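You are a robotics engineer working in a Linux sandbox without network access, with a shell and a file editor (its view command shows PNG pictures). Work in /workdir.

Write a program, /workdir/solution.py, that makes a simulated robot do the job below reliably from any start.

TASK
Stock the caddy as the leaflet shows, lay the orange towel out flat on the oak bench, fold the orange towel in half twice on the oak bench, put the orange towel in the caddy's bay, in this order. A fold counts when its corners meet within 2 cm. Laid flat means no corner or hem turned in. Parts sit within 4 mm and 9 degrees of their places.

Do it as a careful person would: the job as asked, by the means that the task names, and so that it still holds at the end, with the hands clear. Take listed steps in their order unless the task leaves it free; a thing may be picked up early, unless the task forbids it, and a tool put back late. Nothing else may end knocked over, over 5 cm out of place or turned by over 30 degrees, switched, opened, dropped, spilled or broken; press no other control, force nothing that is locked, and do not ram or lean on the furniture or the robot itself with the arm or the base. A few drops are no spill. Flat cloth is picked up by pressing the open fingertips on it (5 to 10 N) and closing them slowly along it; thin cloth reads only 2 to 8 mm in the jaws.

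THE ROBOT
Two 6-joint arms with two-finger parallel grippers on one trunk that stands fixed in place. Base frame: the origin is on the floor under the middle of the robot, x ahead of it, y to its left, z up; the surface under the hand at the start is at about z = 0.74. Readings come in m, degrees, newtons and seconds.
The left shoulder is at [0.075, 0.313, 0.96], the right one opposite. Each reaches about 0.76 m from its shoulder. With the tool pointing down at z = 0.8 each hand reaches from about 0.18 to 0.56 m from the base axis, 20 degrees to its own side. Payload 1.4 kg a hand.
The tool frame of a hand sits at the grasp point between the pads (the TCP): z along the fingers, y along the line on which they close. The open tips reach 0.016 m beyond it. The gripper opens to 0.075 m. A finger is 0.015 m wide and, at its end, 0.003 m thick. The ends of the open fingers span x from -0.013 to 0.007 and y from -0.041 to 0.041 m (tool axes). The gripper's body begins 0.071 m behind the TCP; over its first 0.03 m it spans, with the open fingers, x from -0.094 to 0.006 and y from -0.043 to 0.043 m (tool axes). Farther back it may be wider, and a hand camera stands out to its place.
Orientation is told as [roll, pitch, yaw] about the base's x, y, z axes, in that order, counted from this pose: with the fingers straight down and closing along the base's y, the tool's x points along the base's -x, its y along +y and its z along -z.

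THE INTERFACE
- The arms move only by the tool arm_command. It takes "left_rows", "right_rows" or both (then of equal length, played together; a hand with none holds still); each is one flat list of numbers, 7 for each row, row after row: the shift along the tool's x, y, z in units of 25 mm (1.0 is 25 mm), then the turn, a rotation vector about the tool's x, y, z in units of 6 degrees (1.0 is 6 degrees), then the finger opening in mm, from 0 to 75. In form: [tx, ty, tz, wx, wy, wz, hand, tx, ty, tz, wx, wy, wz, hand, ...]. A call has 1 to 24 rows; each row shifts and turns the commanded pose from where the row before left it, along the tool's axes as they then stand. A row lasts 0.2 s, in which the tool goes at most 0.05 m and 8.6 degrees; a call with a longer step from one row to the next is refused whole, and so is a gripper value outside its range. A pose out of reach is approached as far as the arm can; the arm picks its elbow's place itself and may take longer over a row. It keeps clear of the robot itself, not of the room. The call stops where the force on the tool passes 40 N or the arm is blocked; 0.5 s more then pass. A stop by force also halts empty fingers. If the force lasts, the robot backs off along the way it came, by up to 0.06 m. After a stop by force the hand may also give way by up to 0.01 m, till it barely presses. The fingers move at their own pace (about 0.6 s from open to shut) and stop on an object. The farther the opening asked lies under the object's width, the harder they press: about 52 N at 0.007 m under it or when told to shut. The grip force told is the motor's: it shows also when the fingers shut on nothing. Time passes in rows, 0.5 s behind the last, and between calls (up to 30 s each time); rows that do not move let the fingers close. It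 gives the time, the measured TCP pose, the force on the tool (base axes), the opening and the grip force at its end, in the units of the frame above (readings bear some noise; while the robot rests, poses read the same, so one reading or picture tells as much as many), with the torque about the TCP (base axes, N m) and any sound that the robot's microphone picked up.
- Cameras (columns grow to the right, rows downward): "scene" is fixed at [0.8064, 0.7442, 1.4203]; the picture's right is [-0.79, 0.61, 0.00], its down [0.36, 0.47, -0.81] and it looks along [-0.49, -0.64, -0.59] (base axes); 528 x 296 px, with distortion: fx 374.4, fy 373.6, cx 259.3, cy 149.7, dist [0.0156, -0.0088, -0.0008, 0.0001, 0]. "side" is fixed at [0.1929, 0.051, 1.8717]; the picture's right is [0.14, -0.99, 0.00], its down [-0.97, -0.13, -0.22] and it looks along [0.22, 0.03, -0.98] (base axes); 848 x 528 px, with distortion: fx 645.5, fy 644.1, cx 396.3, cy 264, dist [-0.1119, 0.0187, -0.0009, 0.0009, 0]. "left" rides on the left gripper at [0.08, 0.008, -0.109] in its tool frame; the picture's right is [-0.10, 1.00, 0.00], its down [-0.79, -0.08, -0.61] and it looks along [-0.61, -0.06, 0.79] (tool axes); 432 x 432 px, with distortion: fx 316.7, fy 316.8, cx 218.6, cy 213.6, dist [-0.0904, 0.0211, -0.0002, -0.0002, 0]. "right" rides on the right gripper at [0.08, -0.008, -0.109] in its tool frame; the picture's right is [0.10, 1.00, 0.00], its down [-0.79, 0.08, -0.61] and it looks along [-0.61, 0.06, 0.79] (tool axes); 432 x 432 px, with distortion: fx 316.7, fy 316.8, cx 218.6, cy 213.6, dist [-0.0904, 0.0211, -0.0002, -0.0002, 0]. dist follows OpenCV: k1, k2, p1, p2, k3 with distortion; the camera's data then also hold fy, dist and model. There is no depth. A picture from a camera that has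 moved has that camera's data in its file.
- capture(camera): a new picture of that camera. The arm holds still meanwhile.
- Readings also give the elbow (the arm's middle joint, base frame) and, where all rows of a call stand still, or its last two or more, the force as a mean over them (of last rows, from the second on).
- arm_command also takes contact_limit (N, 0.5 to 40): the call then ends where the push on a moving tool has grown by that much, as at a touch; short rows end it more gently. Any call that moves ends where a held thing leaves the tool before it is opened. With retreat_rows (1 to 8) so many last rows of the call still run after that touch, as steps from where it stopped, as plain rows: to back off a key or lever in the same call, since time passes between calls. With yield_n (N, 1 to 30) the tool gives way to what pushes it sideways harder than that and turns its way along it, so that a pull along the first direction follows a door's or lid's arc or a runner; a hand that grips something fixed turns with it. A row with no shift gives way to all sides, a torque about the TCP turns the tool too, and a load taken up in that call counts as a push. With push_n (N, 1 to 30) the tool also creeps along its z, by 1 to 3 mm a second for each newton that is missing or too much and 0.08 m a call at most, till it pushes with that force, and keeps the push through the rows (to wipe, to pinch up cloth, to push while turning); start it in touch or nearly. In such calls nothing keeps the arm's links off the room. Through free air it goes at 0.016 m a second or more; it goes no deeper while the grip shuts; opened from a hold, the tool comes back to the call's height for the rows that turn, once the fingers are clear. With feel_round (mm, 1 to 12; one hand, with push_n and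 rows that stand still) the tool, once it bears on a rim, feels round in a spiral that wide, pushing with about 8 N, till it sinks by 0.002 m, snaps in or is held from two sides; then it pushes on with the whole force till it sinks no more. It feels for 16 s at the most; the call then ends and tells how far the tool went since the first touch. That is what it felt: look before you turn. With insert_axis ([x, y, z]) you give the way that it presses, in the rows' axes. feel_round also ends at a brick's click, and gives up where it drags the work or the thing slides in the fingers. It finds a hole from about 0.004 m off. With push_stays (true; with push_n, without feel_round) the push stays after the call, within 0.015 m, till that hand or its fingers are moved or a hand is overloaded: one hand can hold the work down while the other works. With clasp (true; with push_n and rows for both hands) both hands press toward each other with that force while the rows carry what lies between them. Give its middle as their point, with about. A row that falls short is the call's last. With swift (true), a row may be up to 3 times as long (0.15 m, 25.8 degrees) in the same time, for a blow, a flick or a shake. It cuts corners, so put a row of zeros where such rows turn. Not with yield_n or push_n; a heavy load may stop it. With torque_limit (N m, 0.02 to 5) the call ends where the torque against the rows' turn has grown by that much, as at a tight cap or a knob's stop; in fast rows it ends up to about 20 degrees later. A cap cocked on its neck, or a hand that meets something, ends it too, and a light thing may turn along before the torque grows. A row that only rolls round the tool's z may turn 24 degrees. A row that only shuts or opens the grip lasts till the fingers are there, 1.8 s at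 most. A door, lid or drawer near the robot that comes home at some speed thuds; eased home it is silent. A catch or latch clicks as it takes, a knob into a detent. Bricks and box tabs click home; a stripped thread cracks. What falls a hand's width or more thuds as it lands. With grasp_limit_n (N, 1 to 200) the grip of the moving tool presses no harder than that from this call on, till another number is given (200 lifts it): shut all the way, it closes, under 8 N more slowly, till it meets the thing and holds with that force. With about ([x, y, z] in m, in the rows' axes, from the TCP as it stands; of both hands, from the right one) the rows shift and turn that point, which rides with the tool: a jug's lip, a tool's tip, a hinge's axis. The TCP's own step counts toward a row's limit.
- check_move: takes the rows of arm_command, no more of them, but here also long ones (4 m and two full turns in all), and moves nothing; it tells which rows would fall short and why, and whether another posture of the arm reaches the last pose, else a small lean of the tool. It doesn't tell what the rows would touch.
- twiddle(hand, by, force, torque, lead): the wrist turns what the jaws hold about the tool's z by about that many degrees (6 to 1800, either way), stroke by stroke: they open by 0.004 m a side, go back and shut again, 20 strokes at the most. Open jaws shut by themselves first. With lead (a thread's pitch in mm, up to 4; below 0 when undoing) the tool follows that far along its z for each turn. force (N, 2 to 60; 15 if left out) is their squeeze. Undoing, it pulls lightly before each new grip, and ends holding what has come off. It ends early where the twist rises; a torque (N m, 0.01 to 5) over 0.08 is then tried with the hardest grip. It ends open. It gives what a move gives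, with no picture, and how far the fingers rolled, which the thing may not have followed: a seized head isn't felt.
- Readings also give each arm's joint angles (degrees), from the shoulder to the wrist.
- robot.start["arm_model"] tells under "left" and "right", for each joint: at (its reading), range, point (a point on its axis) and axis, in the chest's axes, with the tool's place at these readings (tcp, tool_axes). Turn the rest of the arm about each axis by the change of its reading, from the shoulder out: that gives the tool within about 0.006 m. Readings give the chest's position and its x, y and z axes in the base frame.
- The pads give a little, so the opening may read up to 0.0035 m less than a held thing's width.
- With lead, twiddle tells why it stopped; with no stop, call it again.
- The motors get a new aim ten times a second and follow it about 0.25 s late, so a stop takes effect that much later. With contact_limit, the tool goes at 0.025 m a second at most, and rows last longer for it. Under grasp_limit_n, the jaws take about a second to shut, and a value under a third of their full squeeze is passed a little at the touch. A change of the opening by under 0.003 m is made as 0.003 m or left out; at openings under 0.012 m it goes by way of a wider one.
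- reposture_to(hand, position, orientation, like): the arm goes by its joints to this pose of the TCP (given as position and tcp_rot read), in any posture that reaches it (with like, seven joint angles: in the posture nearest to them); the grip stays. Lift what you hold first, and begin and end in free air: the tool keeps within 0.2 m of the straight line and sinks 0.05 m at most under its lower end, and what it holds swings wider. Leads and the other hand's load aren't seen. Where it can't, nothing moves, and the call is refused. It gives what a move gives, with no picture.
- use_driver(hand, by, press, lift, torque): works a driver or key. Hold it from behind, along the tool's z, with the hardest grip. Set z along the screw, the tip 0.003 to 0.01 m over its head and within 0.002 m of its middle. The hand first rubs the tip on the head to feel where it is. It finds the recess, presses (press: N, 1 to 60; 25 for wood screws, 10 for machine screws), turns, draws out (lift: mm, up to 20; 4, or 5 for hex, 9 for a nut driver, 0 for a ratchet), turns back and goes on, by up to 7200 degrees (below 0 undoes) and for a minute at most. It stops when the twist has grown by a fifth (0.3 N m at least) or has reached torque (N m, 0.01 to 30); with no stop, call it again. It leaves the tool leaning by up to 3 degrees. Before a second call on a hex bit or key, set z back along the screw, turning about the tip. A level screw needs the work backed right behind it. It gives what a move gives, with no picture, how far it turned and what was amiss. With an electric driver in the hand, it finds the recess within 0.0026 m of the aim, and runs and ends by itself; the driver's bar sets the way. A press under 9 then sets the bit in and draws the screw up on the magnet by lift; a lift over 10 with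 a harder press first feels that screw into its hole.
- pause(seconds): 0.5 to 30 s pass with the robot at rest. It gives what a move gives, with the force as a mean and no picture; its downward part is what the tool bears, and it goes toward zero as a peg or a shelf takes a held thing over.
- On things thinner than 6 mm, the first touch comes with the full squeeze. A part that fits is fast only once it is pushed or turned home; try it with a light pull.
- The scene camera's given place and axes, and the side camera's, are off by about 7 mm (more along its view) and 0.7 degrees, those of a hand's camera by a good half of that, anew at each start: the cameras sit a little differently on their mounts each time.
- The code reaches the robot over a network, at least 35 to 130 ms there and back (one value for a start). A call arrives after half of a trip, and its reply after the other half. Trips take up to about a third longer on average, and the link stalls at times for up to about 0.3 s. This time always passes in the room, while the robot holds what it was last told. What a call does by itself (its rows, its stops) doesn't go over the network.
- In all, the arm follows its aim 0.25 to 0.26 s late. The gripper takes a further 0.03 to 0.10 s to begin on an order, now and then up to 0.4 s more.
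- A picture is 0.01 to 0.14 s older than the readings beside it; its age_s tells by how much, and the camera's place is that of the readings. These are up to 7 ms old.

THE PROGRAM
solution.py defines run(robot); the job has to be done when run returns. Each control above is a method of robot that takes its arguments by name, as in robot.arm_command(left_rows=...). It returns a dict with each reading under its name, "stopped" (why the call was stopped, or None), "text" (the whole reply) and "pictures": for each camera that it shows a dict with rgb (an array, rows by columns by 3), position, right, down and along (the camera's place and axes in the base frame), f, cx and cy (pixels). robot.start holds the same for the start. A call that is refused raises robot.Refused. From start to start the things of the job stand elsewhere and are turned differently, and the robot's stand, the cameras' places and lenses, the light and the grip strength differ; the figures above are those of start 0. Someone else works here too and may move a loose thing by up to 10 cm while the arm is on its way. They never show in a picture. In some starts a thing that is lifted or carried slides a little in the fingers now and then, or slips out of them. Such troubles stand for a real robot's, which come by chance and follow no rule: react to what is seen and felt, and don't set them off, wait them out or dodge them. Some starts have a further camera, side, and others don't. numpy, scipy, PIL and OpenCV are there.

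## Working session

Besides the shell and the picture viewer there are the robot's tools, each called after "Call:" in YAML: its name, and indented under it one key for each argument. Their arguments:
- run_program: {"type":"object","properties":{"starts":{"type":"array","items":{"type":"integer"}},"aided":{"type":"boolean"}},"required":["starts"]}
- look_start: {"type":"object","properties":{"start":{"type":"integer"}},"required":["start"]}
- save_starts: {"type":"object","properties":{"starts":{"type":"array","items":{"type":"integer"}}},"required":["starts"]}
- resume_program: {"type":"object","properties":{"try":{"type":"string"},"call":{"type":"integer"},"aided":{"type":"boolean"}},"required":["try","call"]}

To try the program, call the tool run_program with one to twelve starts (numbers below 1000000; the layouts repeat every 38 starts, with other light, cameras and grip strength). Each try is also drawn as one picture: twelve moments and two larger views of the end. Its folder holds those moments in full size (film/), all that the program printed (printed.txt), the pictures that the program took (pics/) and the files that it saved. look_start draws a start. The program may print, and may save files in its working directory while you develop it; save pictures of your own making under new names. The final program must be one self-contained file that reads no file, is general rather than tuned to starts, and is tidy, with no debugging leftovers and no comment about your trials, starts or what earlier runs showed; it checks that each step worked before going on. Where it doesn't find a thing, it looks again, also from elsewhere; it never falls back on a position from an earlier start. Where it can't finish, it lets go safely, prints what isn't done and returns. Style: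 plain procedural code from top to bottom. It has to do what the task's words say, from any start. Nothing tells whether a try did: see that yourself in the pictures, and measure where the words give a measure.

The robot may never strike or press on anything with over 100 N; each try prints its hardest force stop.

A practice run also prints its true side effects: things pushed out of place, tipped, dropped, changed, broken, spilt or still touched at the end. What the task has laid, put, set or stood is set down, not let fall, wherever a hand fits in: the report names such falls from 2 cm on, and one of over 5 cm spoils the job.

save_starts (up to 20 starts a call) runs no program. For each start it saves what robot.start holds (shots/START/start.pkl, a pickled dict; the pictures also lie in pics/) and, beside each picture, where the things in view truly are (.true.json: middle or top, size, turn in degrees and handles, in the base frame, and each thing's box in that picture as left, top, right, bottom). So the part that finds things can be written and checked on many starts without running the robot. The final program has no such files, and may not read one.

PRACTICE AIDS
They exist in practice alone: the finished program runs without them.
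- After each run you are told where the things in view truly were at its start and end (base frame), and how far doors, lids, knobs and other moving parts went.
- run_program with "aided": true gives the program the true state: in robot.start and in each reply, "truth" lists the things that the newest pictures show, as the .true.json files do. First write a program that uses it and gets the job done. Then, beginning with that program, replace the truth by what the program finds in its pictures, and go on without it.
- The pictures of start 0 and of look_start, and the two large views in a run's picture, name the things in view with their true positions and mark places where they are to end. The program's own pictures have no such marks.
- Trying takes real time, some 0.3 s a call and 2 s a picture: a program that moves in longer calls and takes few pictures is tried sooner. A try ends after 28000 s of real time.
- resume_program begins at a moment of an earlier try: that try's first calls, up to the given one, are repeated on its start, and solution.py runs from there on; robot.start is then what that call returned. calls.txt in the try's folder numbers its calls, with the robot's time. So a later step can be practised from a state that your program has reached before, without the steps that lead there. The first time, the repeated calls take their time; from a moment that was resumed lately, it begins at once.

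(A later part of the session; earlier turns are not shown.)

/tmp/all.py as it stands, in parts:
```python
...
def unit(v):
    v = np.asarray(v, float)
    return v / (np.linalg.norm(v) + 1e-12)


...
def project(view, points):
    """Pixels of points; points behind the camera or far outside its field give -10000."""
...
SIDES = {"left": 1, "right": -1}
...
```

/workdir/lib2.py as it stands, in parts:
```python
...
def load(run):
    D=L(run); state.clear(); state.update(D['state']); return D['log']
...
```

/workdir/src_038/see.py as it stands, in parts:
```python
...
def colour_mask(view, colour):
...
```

View /workdir/v/a.png

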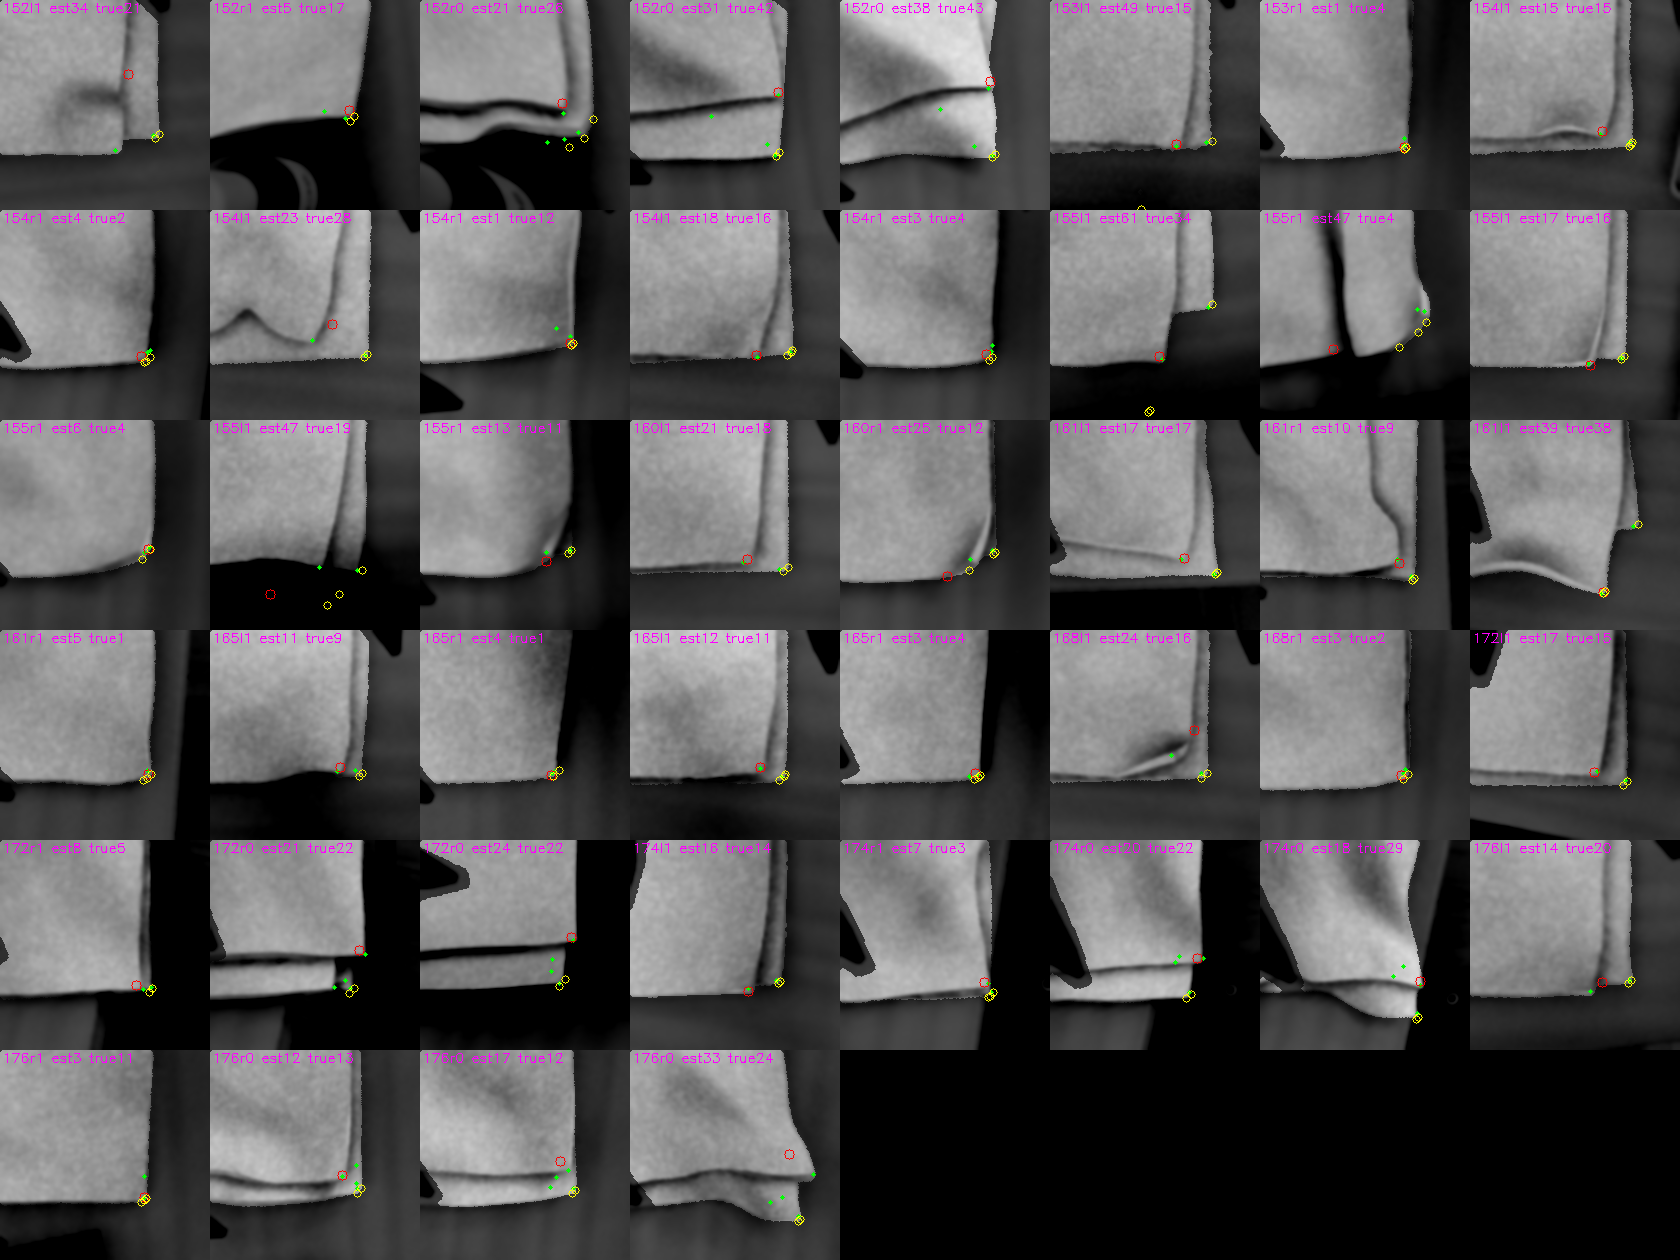

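```bash
cd /workdir && cat src/see.py | sed -n 1,60p; cat > t71.py <<'EOF'
from lib2 import *
import pickle
S=pickle.load(open('/tmp/cl.pkl','rb'))
for name,v,C,box,hand,strip in S:
    if strip!=1 or name[3]!='l': continue
    k=np.argmin(box@[1,-SIDES[hand],0]); ways=[unit(box[k]-box[k-1]),unit(box[k]-box[(k+1)%4])]
    out=[]
    for a,b in ((-0.04,-0.04),(0.012,-0.02),(0.007,-0.03),(-0.02,0.01)):
        p=np.array([*box[k][:2],0.745])+a*ways[0]+b*ways[1]; x,y=project(v,p).round().astype(int); c=v['colour'][y-2:y+3,x-2:x+3].mean((0,1))
        out.append('%s h%.0f s%.2f m%.1f'%(c.round().astype(int),60*(c[1]-c[2])/(c[0]-c[2]),1-c[2]/c[0],colour_mask(v,'orange')[y-2:y+3,x-2:x+3].mean()))
    print(name,' | '.join(out))
EOF
python t71.py
```

```text
# ---------------------------------------------------------------- colours
# Pictures are balanced so that oak has one standard tint. Ranges: hue (OpenCV), saturation, value.

OAK_TINT = np.array([1.0, 0.79, 0.56])
COLOURS = {"blue": (100, 121, 90, 255, 35, 255), "red": (178.5, 7, 135, 255, 35, 255),
           "yellow": (17, 33, 170, 255, 60, 255), "green": (40, 85, 90, 255, 30, 255),
           "purple": (123, 152, 75, 255, 30, 255), "pink": (156, 178.5, 85, 255, 55, 255),
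           "teal": (50, 104, 14, 88, 55, 255), "white": (0, 180, 0, 54, 125, 255),
           "black": (0, 180, 0, 255, 0, 66), "oak": (12, 19, 95, 150, 90, 255),
           "beige": (13, 23, 58, 93, 70, 255), "paper": (0, 180, 0, 57, 100, 255)}


def oak_gains(pictures):
    """Channel gains that give the oak in these pictures the standard tint."""
    pixels = np.concatenate([p[:int(0.4 * len(p)):3, ::3].reshape(-1, 3) for p in pictures])
    hue, saturation, value = cv2.cvtColor(pixels[None], cv2.COLOR_RGB2HSV)[0].T
    oak = pixels[(hue >= 11) & (hue <= 22) & (saturation > 80) & (saturation < 165) & (value > 100) & (value < 250)].astype(float)
    if len(oak) < 200:
        return np.ones(3)
    return OAK_TINT / np.median(oak / oak[:, :1], axis=0)


def balance(view, gains):
    view["colour"] = cv2.GaussianBlur(view["rgb"].astype(np.float32), (0, 0), 0.6) * gains.astype(np.float32)
    view["hsv"] = cv2.cvtColor(view["colour"] / 255.0, cv2.COLOR_RGB2HSV) * np.float32([0.5, 255, 255])
    view["masks"] = {}


def towel_colour(view):
    """Where the picture shows the towel's orange, also with its sheen or overexposed."""
    red, green, blue = np.moveaxis(view["colour"] + 1, -1, 0)
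    warm, deep = np.log(red / green), np.log(green / blue)
    least = np.where((view["rgb"][..., 0] > 232) & (deep > 0.47), 0.24, np.clip(0.17 + 0.45 * deep, 0.31, 0.47))
    return ((warm > least) & (warm < 0.5 + 0.6 * deep) & (warm < 1.05) & (deep > 0.16) & (red > 40)).astype(np.float32)


def colour_mask(view, colour):
    if colour == "orange" and colour not in view["masks"]:
        view["masks"][colour] = towel_colour(view)
    if colour not in view["masks"]:
        h0, h1, s0, s1, v0, v1 = COLOURS[colour]
        hue, saturation, value = np.moveaxis(view["hsv"], -1, 0)
        tinted = (hue >= h0) & (hue <= h1) if h0 < h1 else (hue >= h0) | (hue <= h1)
        mask = tinted & (saturation >= s0) & (saturation <= s1) & (value >= v0) & (np.minimum(value, 255) <= v1)
        view["masks"][colour] = mask.astype(np.float32)
    return view["masks"][colour]


# ---------------------------------------------------------------- shapes of the things
# Each supply is a turned shape: rows of height, radius (mm) and the colour of the band that ends there.

PROFILES = {
152l1 [181  91  31] h24 s0.83 m1.0 | [151 121  89] h31 s0.41 m0.0 | [131 104  73] h32 s0.44 m0.0 | [141 110  76] h31 s0.46 m0.0
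153l1 [159  80  26] h24 s0.83 m1.0 | [94 69 48] h28 s0.49 m0.0 | [107  81  60] h27 s0.44 m0.0 | [123  91  64] h27 s0.48 m0.0
154l1 [182  90  29] h24 s0.84 m1.0 | [154 119  88] h28 s0.43 m0.0 | [148 114  84] h28 s0.43 m0.0 | [143 109  75] h29 s0.48 m0.0
154l1 [184  90  29] h24 s0.84 m1.0 | [161 127  96] h29 s0.41 m0.0 | [155 121  91] h28 s0.41 m0.0 | [160 122  85] h29 s0.47 m0.0
154l1 [196  98  33] h24 s0.83 m1.0 | [146 114  84] h29 s0.42 m0.0 | [137 106  77] h29 s0.43 m0.0 | [165 125  89] h28 s0.46 m0.0
155l1 [179  89  29] h24 s0.84 m1.0 | [92 70 51] h27 s0.44 m0.0 | [93 69 50] h27 s0.46 m0.0 | [145 111  79] h29 s0.45 m0.0
155l1 [189  98  33] h25 s0.82 m1.0 | [156 121  88] h29 s0.43 m0.0 | [141 110  81] h29 s0.42 m0.0 | [174 135  97] h30 s0.45 m0.0
155l1 [190  96  32] h24 s0.83 m1.0 | [66 47 34] h25 s0.48 m0.8 | [67 50 39] h23 s0.42 m0.0 | [136 106  75] h30 s0.44 m0.0
160l1 [147  73  23] h24 s0.84 m1.0 | [121  96  71] h30 s0.41 m0.0 | [115  91  68] h30 s0.41 m0.0 | [131 103  75] h30 s0.43 m0.0
161l1 [196 103  39] h25 s0.80 m1.0 | [82 64 47] h28 s0.43 m0.0 | [154 116  78] h30 s0.49 m0.0 | [166 127  92] h29 s0.45 m0.0
161l1 [207 110  39] h25 s0.81 m1.0 | [167 129  94] h29 s0.44 m0.0 | [149 112  80] h28 s0.46 m0.1 | [181 139  99] h29 s0.45 m0.0
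165l1 [151  73  23] h23 s0.85 m1.0 | [78 58 41] h28 s0.47 m0.0 | [71 53 38] h27 s0.47 m0.0 | [134 103  72] h30 s0.47 m0.0
165l1 [135  66  21] h23 s0.85 m1.0 | [92 72 53] h29 s0.43 m0.0 | [85 65 47] h28 s0.45 m0.0 | [117  89  59] h30 s0.50 m0.0
168l1 [170  84  28] h24 s0.83 m1.0 | [142 110  82] h28 s0.42 m0.0 | [140 107  80] h27 s0.43 m0.0 | [139 104  74] h28 s0.47 m0.0
172l1 [246 130  47] h25 s0.81 m1.0 | [212 164 117] h29 s0.45 m0.0 | [211 165 121] h29 s0.43 m0.0 | [182 136  93] h29 s0.49 m0.0
174l1 [199 103  34] h25 s0.83 m1.0 | [147 114  82] h29 s0.45 m0.0 | [144 111  81] h29 s0.44 m0.0 | [139 106  72] h30 s0.48 m0.0
176l1 [161  81  26] h25 s0.84 m1.0 | [115  90  69] h28 s0.40 m0.0 | [105  82  62] h29 s0.41 m0.0 | [117  90  62] h30 s0.47 m0.0
```

```bash
cd /workdir && python t62.py 038 2>&1 | cut -c1-220 | tail -30; grep -n "PINCHES = " -A3 src_034/towel.py; grep -hE " (room|shape|cloth|creases|MARK laid|TOWEL seen)" runs/038_start152/log.txt | awk '$1>900 && $1<1200' | cut -c1-200
```

```text
038 127 13 ok: dz -0.2 F 9.5 / closed dz -0.3 F 10.4 w [3.5  4.2  6.98]
   152 729 #103 r 0.38 [17.4 14.1  7.3] -0.3 | [18.9 24.5  5.3] 0.1 0.0 0.0
   152 992 #121 r 0.94 [4.4 3.2 1.4] 10.7 | [ 5.8 11.2  2.3] 8.2 0.0 0.0
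   152 1163 #133 l 0.99 [ 1.7  0.1 -0.7] 10.7 | [ 2.8 -3.7 -0.3] 9.8 0.3 0.0
   153 1553 #183 l 0.44 [-0.1  0.6 -0.8] 9.5 | [ 0.7  1.8 -1.1] 13.5 0.0 0.0
   160 930 #117 l 1.0 [-1.9  1.5 -0.4] 5.2 | [-4.3  1.6 -0.8] 7.0 1.4 0.0
   160 991 #123 l 0.97 [-2.2  1.6  0.4] 3.3 | [-2.8 -0.5 -0. ] 2.9 0.0 0.0
   161 783 #105 r 0.95 [-0.8  0.7 -0.2] 10.2 | [-0.4  4.2 -0.8] 12.5 0.0 0.0
   161 943 #117 r 0.94 [ 3.5  3.2 -1.1] 8.0 | [ 1.5  8.  -1.4] 9.0 0.0 0.0
   165 1323 #161 l 0.58 [ 0.4 -0.9  5.4] 8.9 | [ 1.1 -7.5  4.2] 9.2 0.0 0.0
   168 1703 #180 l 0.91 [1.7 0.3 0.8] 9.7 | [ 1.7 -6.4  0.8] 11.1 0.0 0.0
   168 1795 #186 l 0.9 [ 8.3 -1.5  1.1] 10.2 | [9.7 3.9 0.6] 10.0 0.0 0.0
   172 1227 #129 r 0.92 [10.8  5.3  1.1] 9.5 | [24.1 15.2  6.3] 0.2 0.0 0.0
   176 964 #116 l 0.96 [-0.9 -0.3  1.9] 8.8 | [-3.6 -5.7  1.5] 11.4 0.0 0.0
437:CORNER_PINCHES = ((0.05, 0.008), (0.06, 0.012), (0.07, 0.014))
438-LEAST_SPAN = 0.2
439-
440-
--
570:PINCHES = {1: (0.048, 7, 0.0035, THINNEST), 2: (0.056, 12, 0.0075, 0.0053), 4: (0.066, 12, 0.013, 0.0135)}
571-
572-
573-def leaning(yaw, way, angle):
946 #119 cloth 0.977 0 [0.427 0.102 0.743]
946 #119 TOWEL seen [[275, 258, 743], [259, -34, 744], [557, -65, 743], [582, 250, 746]] 0.94 0.761 
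946 #119 room 0.048 0.05 0.047
946 #119 shape [[0.283, -0.046], [0.564, -0.061], [0.591, 0.253], [0.271, 0.254]] [[282.0, 320.0], [301.0, 315.0]] [ 0.002 -0.005 -0.008 -0.004] 1.013
1020 #125 cloth 0.997 0 [0.43  0.104 0.743]
1020 #125 TOWEL seen [[275, 257, 743], [264, -36, 744], [577, -50, 743], [582, 252, 745]] 0.97 0.762 
1020 #125 room 0.048 0.046 0.052
1020 #125 shape [[0.285, -0.05], [0.576, -0.053], [0.592, 0.257], [0.271, 0.257]] [[292.0, 321.0], [307.0, 310.0]] [-0.006 -0.005 -0.01  -0.005] 1.012
1122 #131 cloth 1.023 0 [0.453 0.078 0.743]
1122 #131 TOWEL seen [[334, -102, 743], [621, -60, 744], [587, 248, 743], [275, 207, 746]] 0.99 0.756 
1122 #131 room 0.048 0.011 0.065
1122 #131 shape [[0.329, -0.1], [0.625, -0.055], [0.593, 0.25], [0.269, 0.212]] [[318.0, 307.0], [299.0, 326.0]] [-0.004 -0.002 -0.007 -0.01 ] 1.007
1189 #137 cloth 0.999 0 [0.457 0.077 0.743]
1189 #137 TOWEL seen [[328, -97, 749], [624, -59, 745], [579, 253, 743], [270, 196, 747]] 0.97 0.755 
1189 #137 room 0.048 0.014 0.06
1189 #137 shape [[0.336, -0.094], [0.632, -0.058], [0.584, 0.255], [0.271, 0.198]] [[298.0, 319.0], [300.0, 317.0]] [ 0.004 -0.003 -0.006 -0.001] 1.009
1189 #137 creases [0, 0, 0, 0, 0]
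1190 #137 MARK laid 1190.8
```

```bash
cd /workdir && wc -l src/*.py && cat mk.sh && cat src/move.py
```

```text
    81 src/bench.py
   175 src/cal.py
    43 src/cam.py
   114 src/dev.py
    56 src/devmore.py
    63 src/devmotion.py
   116 src/job.py
    96 src/kin.py
   349 src/move.py
    54 src/see.py
   231 src/see2.py
   414 src/stock.py
   202 src/survey.py
   872 src/towel.py
  2866 total
cat src/kin.py src/cam.py src/see.py prof.py src/see2.py src/cal.py src/bench.py src/move.py src/survey.py src/stock.py $(ls src/towel.py 2>/dev/null) ${1:-src/job.py} src/dev.py > solution.py; python -m py_compile solution.py


# ---------------------------------------------------------------- moving
# Rows are steps from the commanded pose, which is kept in state["aim"]. Friction holds each joint back by its
# lag, so the aim leads by that much along the way the joint last turned.

LAG = np.array([0.3, 0.8, 0.55, 0.4, 0.35, 0.35])
STIFFNESS = np.radians([80, 80, 80, 10, 10, 10])
BACKLASH = np.array([0.1, 0, 0, 0, 0, 0])
STILL = [0.0] * 6


def read_pose(hand):
    reply = state["reply"]
    return np.array(reply[hand + "_position"]), Rotation.from_euler("xyz", reply[hand + "_tcp_rot"], degrees=True).as_matrix() @ TOOL_DOWN


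def joints_now(hand):
    return joints_for(hand, *read_pose(hand)) + state["loose"][hand]


def tool_now(hand):
    return true_pose(hand, joints_now(hand))


def width_now(hand):
    return state["reply"][hand + "_grip_width"]


def play(rows, **options):
    """Plays rows, a list for each hand; tells why they were stopped, if they were."""
    for first in range(0, len(next(iter(rows.values()))), 24):
        flat = {hand + "_rows": [float(x) for row in part[first:first + 24] for x in row] for hand, part in rows.items()}
        before = {hand: joints_now(hand) for hand in rows}
        state["reply"] = state["robot"].arm_command(**flat, **options)
        for hand in rows:
            state["loose"][hand] = np.clip(before[hand] - joints_for(hand, *read_pose(hand)), -BACKLASH, BACKLASH)
        if state["reply"]["stopped"]:
            for hand in rows:
                state["aim"][hand] = read_pose(hand)
            return state["reply"]["stopped"]
    return None


def command(paths, touching=False, opening=None):
    """Leads each hand through its list of joint readings; the lists are equally long. The fingers go evenly to the opening, if one is given."""
    aims, runs = {}, {}
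    for hand, path in paths.items():
        last, way, runs[hand] = joints_now(hand), state["way"][hand], np.zeros(6)
        aims[hand] = [state["aim"][hand]]
        for q in path:
            moving = np.abs(q - last) > 0.06
            turned = np.where(moving, np.sign(q - last), way)
            runs[hand] = np.where(turned == way, runs[hand], 0) + np.abs(q - last) * moving
            way, last = turned, np.where(moving, q, last)
            aims[hand].append(pose_for(hand, q + LAG * way))
        state["way"][hand], state["aim"][hand] = way, aims[hand][-1]
    rows = {hand: [] for hand in paths}
    for k in range(len(path)):
        steps = {hand: (a[k + 1][0] - a[k][0], rotvec(a[k][1].T @ a[k + 1][1])) for hand, a in aims.items()}
        count = max(int(max(np.linalg.norm(shift) / 0.048, np.linalg.norm(turn) / 0.145)) + 1 for shift, turn in steps.values())
        for hand, (shift, turn) in steps.items():
            for part in range(count):
                axes = aims[hand][k][1] @ rot(turn * part / count)
                rows[hand].append([*(shift @ axes / count / 0.025), *(np.degrees(turn) / count / 6), state["grip"][hand]])
    for hand in paths:
        rows[hand].append(STILL + [state["grip"][hand]])
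        if opening is not None:
            rows[hand] = [row[:6] + [1000 * width] for row, width in zip(rows[hand], np.linspace(np.clip(width_now(hand), 0, 0.075), opening, len(rows[hand])))]
            state["grip"][hand] = 1000 * opening
    stopped = play(rows)
    for hand, path in paths.items():
        if not stopped and not touching:
            state["loose"][hand] = np.where(runs[hand] > 0.6, -BACKLASH * state["way"][hand], state["loose"][hand])
            q, aimed = joints_now(hand), joints_for(hand, *state["aim"][hand])
            missed = np.linalg.norm(pose_for(hand, q)[0] - pose_for(hand, path[-1])[0]) > 0.02
            state["aim"][hand] = pose_for(hand, np.where((runs[hand] > 0.4) | missed, q + LAG * state["way"][hand], aimed))
        log('move', hand[0], len(rows[hand]), 't' * touching, np.round(tool_now(hand)[0], 4), np.round((tool_now(hand)[0] - true_pose(hand, path[-1])[0]) * 1000, 1), round(width_now(hand) * 1000, 1), stopped or '', extra())  #dev
    return stopped


def set_grip(hands, opening, **options):
    for hand in hands:
        state["grip"][hand] = opening * 1000.0
    return play({hand: [STILL + [opening * 1000.0]] for hand in hands}, **options)


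def levers(hand, point, q=None):
    """How a point of the tool moves for each degree of each joint."""
    q = joints_now(hand) if q is None else q
    places = np.array([p + R @ point for p, R in (pose_for(hand, q + 0.1 * e) for e in np.eye(7, 6, -1))])
    return (places[1:] - places[0]).T / 0.1


def aim_at(hand, q, count=1):
    """Takes the aim to these joint readings in so many rows. Gives how far the tool went."""
    before, start, rows = joints_now(hand), tool_now(hand)[0], []
    count = max(count, steps_between(state["aim"][hand], pose_for(hand, q), 0.03))
    for between in np.linspace(joints_for(hand, *state["aim"][hand]), q, count + 1)[1:]:
        (p, R), aim = state["aim"][hand], pose_for(hand, between)
        rows.append([*((aim[0] - p) @ R / 0.025), *(np.degrees(rotvec(R.T @ aim[1])) / 6), state["grip"][hand]])
        state["aim"][hand] = aim
    play({hand: rows + [STILL + [state["grip"][hand]]]})
    turned = joints_now(hand) - before
    state["way"][hand] = np.where(np.abs(turned) > 0.08, np.sign(turned), state["way"][hand])
    log('nudge', hand[0], np.round((tool_now(hand)[0] - start) * 1000, 1), np.round(state['reply'][hand + '_contact_force'], 1), state['reply']['stopped'] or '')  #dev
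    return tool_now(hand)[0] - start


def nudge(hand, down, aside=(0, 0, 0)):
    """Lowers the aim by a small step and shifts it with the least turn of the joints. Gives how far the tool went."""
    p, R = state["aim"][hand]
    point = state["held"][hand]["at"] if state["held"][hand] else np.zeros(3)
    return aim_at(hand, joints_for(hand, p - down * UP, R) + np.linalg.pinv(levers(hand, point)) @ aside)


def give_of(hand, point, force, q=None):
    """How far the joints give when the tool's point bears straight down with this force."""
    return -force * np.degrees(levers(hand, point, q)[2]) / STIFFNESS


def bearing_down(hand, point, force):
    """The aim, as joint readings, at which the tool's point bears straight down with this force."""
    turns = give_of(hand, point, force)
    return joints_now(hand) + turns + np.clip(turns, -LAG, LAG)


def press(hand, point, force):
    """Bears down on what the tool's point touches. Gives how far the tool went."""
    return aim_at(hand, bearing_down(hand, point, force), 2)


def poses_between(a, b, count):
    turn = rotvec(a[1].T @ b[1])
    return [(a[0] + (b[0] - a[0]) * k / count, a[1] @ rot(turn * k / count)) for k in range(1, count + 1)]


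def steps_between(a, b, step):
    return int(max(np.linalg.norm(b[0] - a[0]) / step, np.linalg.norm(rotvec(a[1].T @ b[1])) / 0.12)) + 1


def straight(hand, a, b, step):
    return [read_joints(hand, *pose) for pose in poses_between(a, b, steps_between(a, b, step))]


def by_joints(hand, a, b, step):
    count = int(max(np.abs(b - a).max() / 6.5, np.linalg.norm(pose_for(hand, a)[0] - pose_for(hand, b)[0]) / step)) + 1
    return [a + (b - a) * k / count for k in range(1, count + 1)]


def slide(hand, goal, step=0.02):
    """Moves the tool in a straight line."""
    return command({hand: straight(hand, tool_now(hand), goal, step)})


def settle(hand, place, within):
    """Corrects the tool's place till it is within so much of the one wanted."""
    for _ in range(6):
        off = place - tool_now(hand)[0]
        if np.linalg.norm(off * [1, 1, 0.6]) < within:
            break
        nudge(hand, 0.0, np.clip(off, -0.004, 0.004))


def look(hand):
    picture = state["robot"].capture(camera=hand)
    view = hand_view(hand, picture["pictures"][hand], width_now(hand))
    view["joints"] = view["joints"] + state["loose"][hand]
    place_view(view)
    keep(view, picture)  #dev
    return view


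# ---------------------------------------------------------------- keeping clear

ENVELOPES = {"yellow": [(0.078, 0.012), (0.108, 0.0165)], "white": [(0.086, 0.016)], "red": [(0.074, 0.025), (0.086, 0.017), (0.128, 0.005)],
             "blue": [(0.09, 0.018), (0.128, 0.0105)], "pink": [(0.108, 0.011)], "purple": [(0.055, 0.0135), (0.084, 0.0085)], "green": [(0.056, 0.026)]}
HAND_BALLS = np.array([[-0.044, 0, -0.125, 0.04], [0.088, 0, -0.118, 0.026], [-0.005, 0, -0.003, 0.02]]
                      + [[x, side * y, z, r] for side in (-1, 1) for x, y, z, r in ((-0.045, 0.075, -0.07, 0.03), (-0.06, 0.02, -0.04, 0.022))])
WALL_Y = -0.6


@functools.lru_cache(None)
def gripper_balls(millimetres):
    """The gripper as balls in tool axes, rows of place and radius: first the two blades, then the rest."""
    half, blades = millimetres / 2000.0, []
    for back in np.linspace(0, 0.058, 7):
        low, high = max(-0.09, -0.009 - 1.45 * back), 0.007 - 0.09 * back
        for s in np.linspace(-1, 1, 2 + int((high - low) / 0.016)):
            thick = 0.003 + back * (0.12 + 0.26 * (1 - s * s))
            blades += [[(low + high + s * (high - low)) / 2, side * y, 0.016 - back, 0.0] for side in (-1, 1) for y in (half, half + thick)]
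    outer = max(0.046, half + 0.024)
    rest = [[x, y, z, 0.004] for x in (-0.09, -0.067, -0.044, -0.021, 0.002) for y in np.linspace(-outer, outer, 9) for z in (-0.066, -0.097)]
    rest += [[x, y, -0.048, 0.004] for x in (-0.07, -0.044, -0.018) for y in (-outer, -half - 0.014, half + 0.014, outer)]
    rest += [[-0.044, 0, z, 0.042] for z in (-0.125, -0.16, -0.19)] + [[x, 0, -0.128, 0.009] for x in (0.0, 0.015, 0.03, 0.045, 0.06)]
    return np.array(blades), np.array(rest + [[0.088, 0, -0.118, 0.03]])


def supply_balls(thing):
    angle = np.linspace(0, 2 * math.pi, 8, endpoint=False)
    heights = np.linspace(0, HEIGHTS[thing["name"]], 6)
    radii = [next(r for top, r in ENVELOPES[thing["name"]] if top >= h - 1e-6) for h in heights]
    own = np.array([[r * math.cos(a), r * math.sin(a), h] for h, r in zip(heights, radii) for a in angle])
    return np.column_stack([thing["at"] + own @ thing["axes"].T, np.zeros(len(own))])


def outside(a, b):
    """Distance from a body, given the distances beyond two of its faces that meet squarely."""
    return np.hypot(np.maximum(a, 0), np.maximum(b, 0)) + np.minimum(np.maximum(a, b), 0)


def gap_to_supply(thing, points):
    own = (points - thing["at"]) @ thing["axes"]
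    out = np.hypot(own[:, 0], own[:, 1])
    return np.min([outside(out - r, np.maximum(own[:, 2] - top, -own[:, 2])) for top, r in ENVELOPES[thing["name"]]], axis=0)


def gap_to_box(thing, half, top, points):
    own = np.abs((points - thing["at"]) @ thing["axes"])
    return outside(outside(own[:, 0] - half[0], own[:, 1] - half[1]), points[:, 2] - top)


def gaps(points, without=()):
    """Distance of each point from all that stands about, but for what is named in without."""
    found = [points[:, 1] - WALL_Y, outside(points[:, 0] - 0.14, points[:, 2] - 0.93)]
    if "bench" not in without:
        found.append(points[:, 2] - BENCH_Z)
    for name, thing in state["things"].items():
        if name in without:
            continue
        if name in PROFILES:
            found.append(gap_to_supply(thing, points))
        elif name == "leaflet":
            x, y, z = ((points - thing["at"]) @ thing["axes"]).T
            face = np.max([z * math.cos(LEAFLET_SLOPE) - x * math.sin(LEAFLET_SLOPE), z - LEAFLET_TOP, x - 0.22], axis=0)
            found.append(outside(face, np.abs(y) - LEAFLET_HALF) - 0.006)
        elif name == "caddy":
            in_bay = np.min(BAY_HALF - np.abs(((points - thing["at"]) @ thing["axes"])[:, :2] - BAY_MIDDLE[:2]), axis=1)
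            found.append(np.maximum(gap_to_box(thing, CADDY_HALF, CADDY_TOP, points), np.minimum(in_bay, points[:, 2] - CADDY_FLOOR)))
        else:
            half, top = (TRAY_HALF, TRAY_TOP) if name == "tray" else (thing["half"], thing["top"])
            found.append(gap_to_box(thing, half, top, points))
    return np.min(found, axis=0)


def arm_parts(hand, pose, q):
    """The elbow, the wrist, and the way of the link beyond the wrist."""
    out = heading(q[0])
    upper, link = (math.sin(a) * out + math.cos(a) * UP for a in np.radians([q[1], q[1] + q[2] + q[3]]))
    return ARM_BASE[hand] + SHOULDER_OUT * out + UPPER_ARM * upper, pose[0] - pose[1] @ WRIST_TO_TCP - WRIST_LINK * link, link


def arm_balls(hand, q):
    """The forearm, the wrist's motors and the gripper as a few balls, rows of place and radius."""
    p, R = pose_for(hand, q)
    elbow, wrist, link = arm_parts(hand, (p, R), q)
    hinge = cross(link, heading(q[0] + 90))
    arm = [[*(elbow + part * (wrist - elbow)), 0.05] for part in (0, 0.25, 0.5, 0.75)]
    arm += [[*(wrist + along * link + out * hinge), r] for along, out, r in ((0, 0, 0.055), (0.037, 0.06, 0.035), (0.074, 0.006, 0.036), (0.074, 0.066, 0.038))]
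    return np.vstack([arm, np.column_stack([p + HAND_BALLS[:, :3] @ R.T, HAND_BALLS[:, 3]])])


def apart(a, b):
    """The distance between two sets of balls."""
    return float((np.linalg.norm(a[:, None, :3] - b[:, :3], axis=2) - a[:, None, 3] - b[:, 3]).min())


def clearance(hand, pose, opening, held=None, without=(), q=None):
    """The least distance of the hand, its forearm and what it holds from anything else."""
    p, R = pose
    balls = np.vstack(gripper_balls(round(opening * 1000)) + ((supply_balls(held),) if held else ()))
    elbow, wrist, _ = arm_parts(hand, pose, joints_for(hand, p, R) if q is None else q)
    points = np.vstack([p + balls[:, :3] @ R.T, wrist + np.linspace(0, 0.8, 5)[:, None] * (elbow - wrist)])
    camera = points[len(balls) - (len(supply_balls(held)) if held else 0) - 1]
    own_arm = np.linalg.norm((camera - ARM_BASE[hand])[:2]) - 0.085
    return min(float((gaps(points, without) - np.append(balls[:, 3], [0.045] * 5)).min()), own_arm)


def within_reach(hand, pose):
    return min(joint_margin(read_joints(hand, *pose)), joints_for(hand, *pose)[2] - JOINT_LOW[2] + 6)


def raised(hand, pose, z):
    """The pose at height z or above, drawn toward the arm as far as its reach needs."""
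    p = np.array([pose[0][0], pose[0][1], max(z, pose[0][2])])
    for _ in range(12):
        if z <= pose[0][2] or within_reach(hand, (p, pose[1])) > 0:
            break
        p = p + 0.015 * unit((ARM_BASE[hand] - p) * [1, 1, 0])
    return p, pose[1]


def travel(hand, goal, without=()):
    """Takes the hand to the goal by the lowest way that keeps clear of everything."""
    start, held = tool_now(hand), state["held"][hand]
    opening, step = max(width_now(hand), state["grip"][hand] / 1000.0), 0.028 if held else 0.04
    ends = [(pose[0], clearance(hand, pose, opening, held, without)) for pose in (start, goal)]
    best, other = None, arm_balls(OTHER[hand], joints_now(OTHER[hand]))
    for lift in np.arange(0, 0.25, 0.03):
        z = min(start[0][2], goal[0][2]) + lift
        up, over = raised(hand, start, z), raised(hand, goal, z)
        first, second = read_joints(hand, *up), read_joints(hand, *over)
        path = straight(hand, start, up, 0.02) + [first] if z > start[0][2] + 0.005 else []
        path += by_joints(hand, first, second, step)
        path += [second] + straight(hand, over, goal, 0.02) if z > goal[0][2] + 0.005 else [read_joints(hand, *goal)]
        spare = 1.0
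        for q in by_halves(path):
            pose = true_pose(hand, q)
            need = min([0.025] + [gap + 0.25 * np.linalg.norm(pose[0] - p) for p, gap in ends]) - 0.003
            spare = min(spare, clearance(hand, pose, opening, held, without, q) - need, (joint_margin(q) + 3) / 500, apart(arm_balls(hand, q), other) - 0.008)
        if best is None or spare > best[0]:
            best = spare, path
        if spare >= 0:
            break
    log('travel', hand[0], round(lift, 2), round(best[0], 3), np.round([e[1] for e in ends], 3))  #dev
    return command({hand: best[1]})


def by_halves(path):
    return path + [(a + b) / 2 for a, b in zip(path, path[1:])]


def park(hand):
    side = np.sign(ARM_BASE[hand][1])
    if side * tool_now(hand)[0][1] < 0.36 or tool_now(hand)[0][2] < 0.93:
        travel(hand, (np.array([0.29, side * 0.39, 0.97]), tool_axes(side * 15, 0)))


def lookout(hand, target, turn, tilt, distance):
    """A clear pose from which the hand's camera sees the target, near the wanted turn from the arm's way, tilt and distance."""
    place, _ = mount_of(hand)
    yaw, best = bearing(target - ARM_BASE[hand]), None
    options = [(abs(more) + 0.7 * abs(lean) + 200 * farther + 40 * (1 - part), more, lean, farther, part) for more in (0, 10, 20, 30, 40)
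               for lean in (0, -12, 12) for farther in (0, 0.04, 0.09, 0.15) for part in (1.0, 0.5)]
    for _, more, lean, farther, part in sorted(options):
        R = tool_axes(yaw + part * turn, tilt + more, lean)
        pose = target - R @ (place + (distance + farther) * unit([-0.38, -0.04 * np.sign(place[1]), 0.92])), R
        if within_reach(hand, pose) > 2 and clearance(hand, pose, state["grip"][hand] / 1000.0, state["held"][hand]) > state["berth"]:
            best = pose
            break
    return best


def look_at(hand, target, turn=0, tilt=0, distance=0.28):
    pose = lookout(hand, np.asarray(target, float), turn, tilt, distance)
    if pose is None:
        return None
    travel(hand, pose)
    return look(hand)
```

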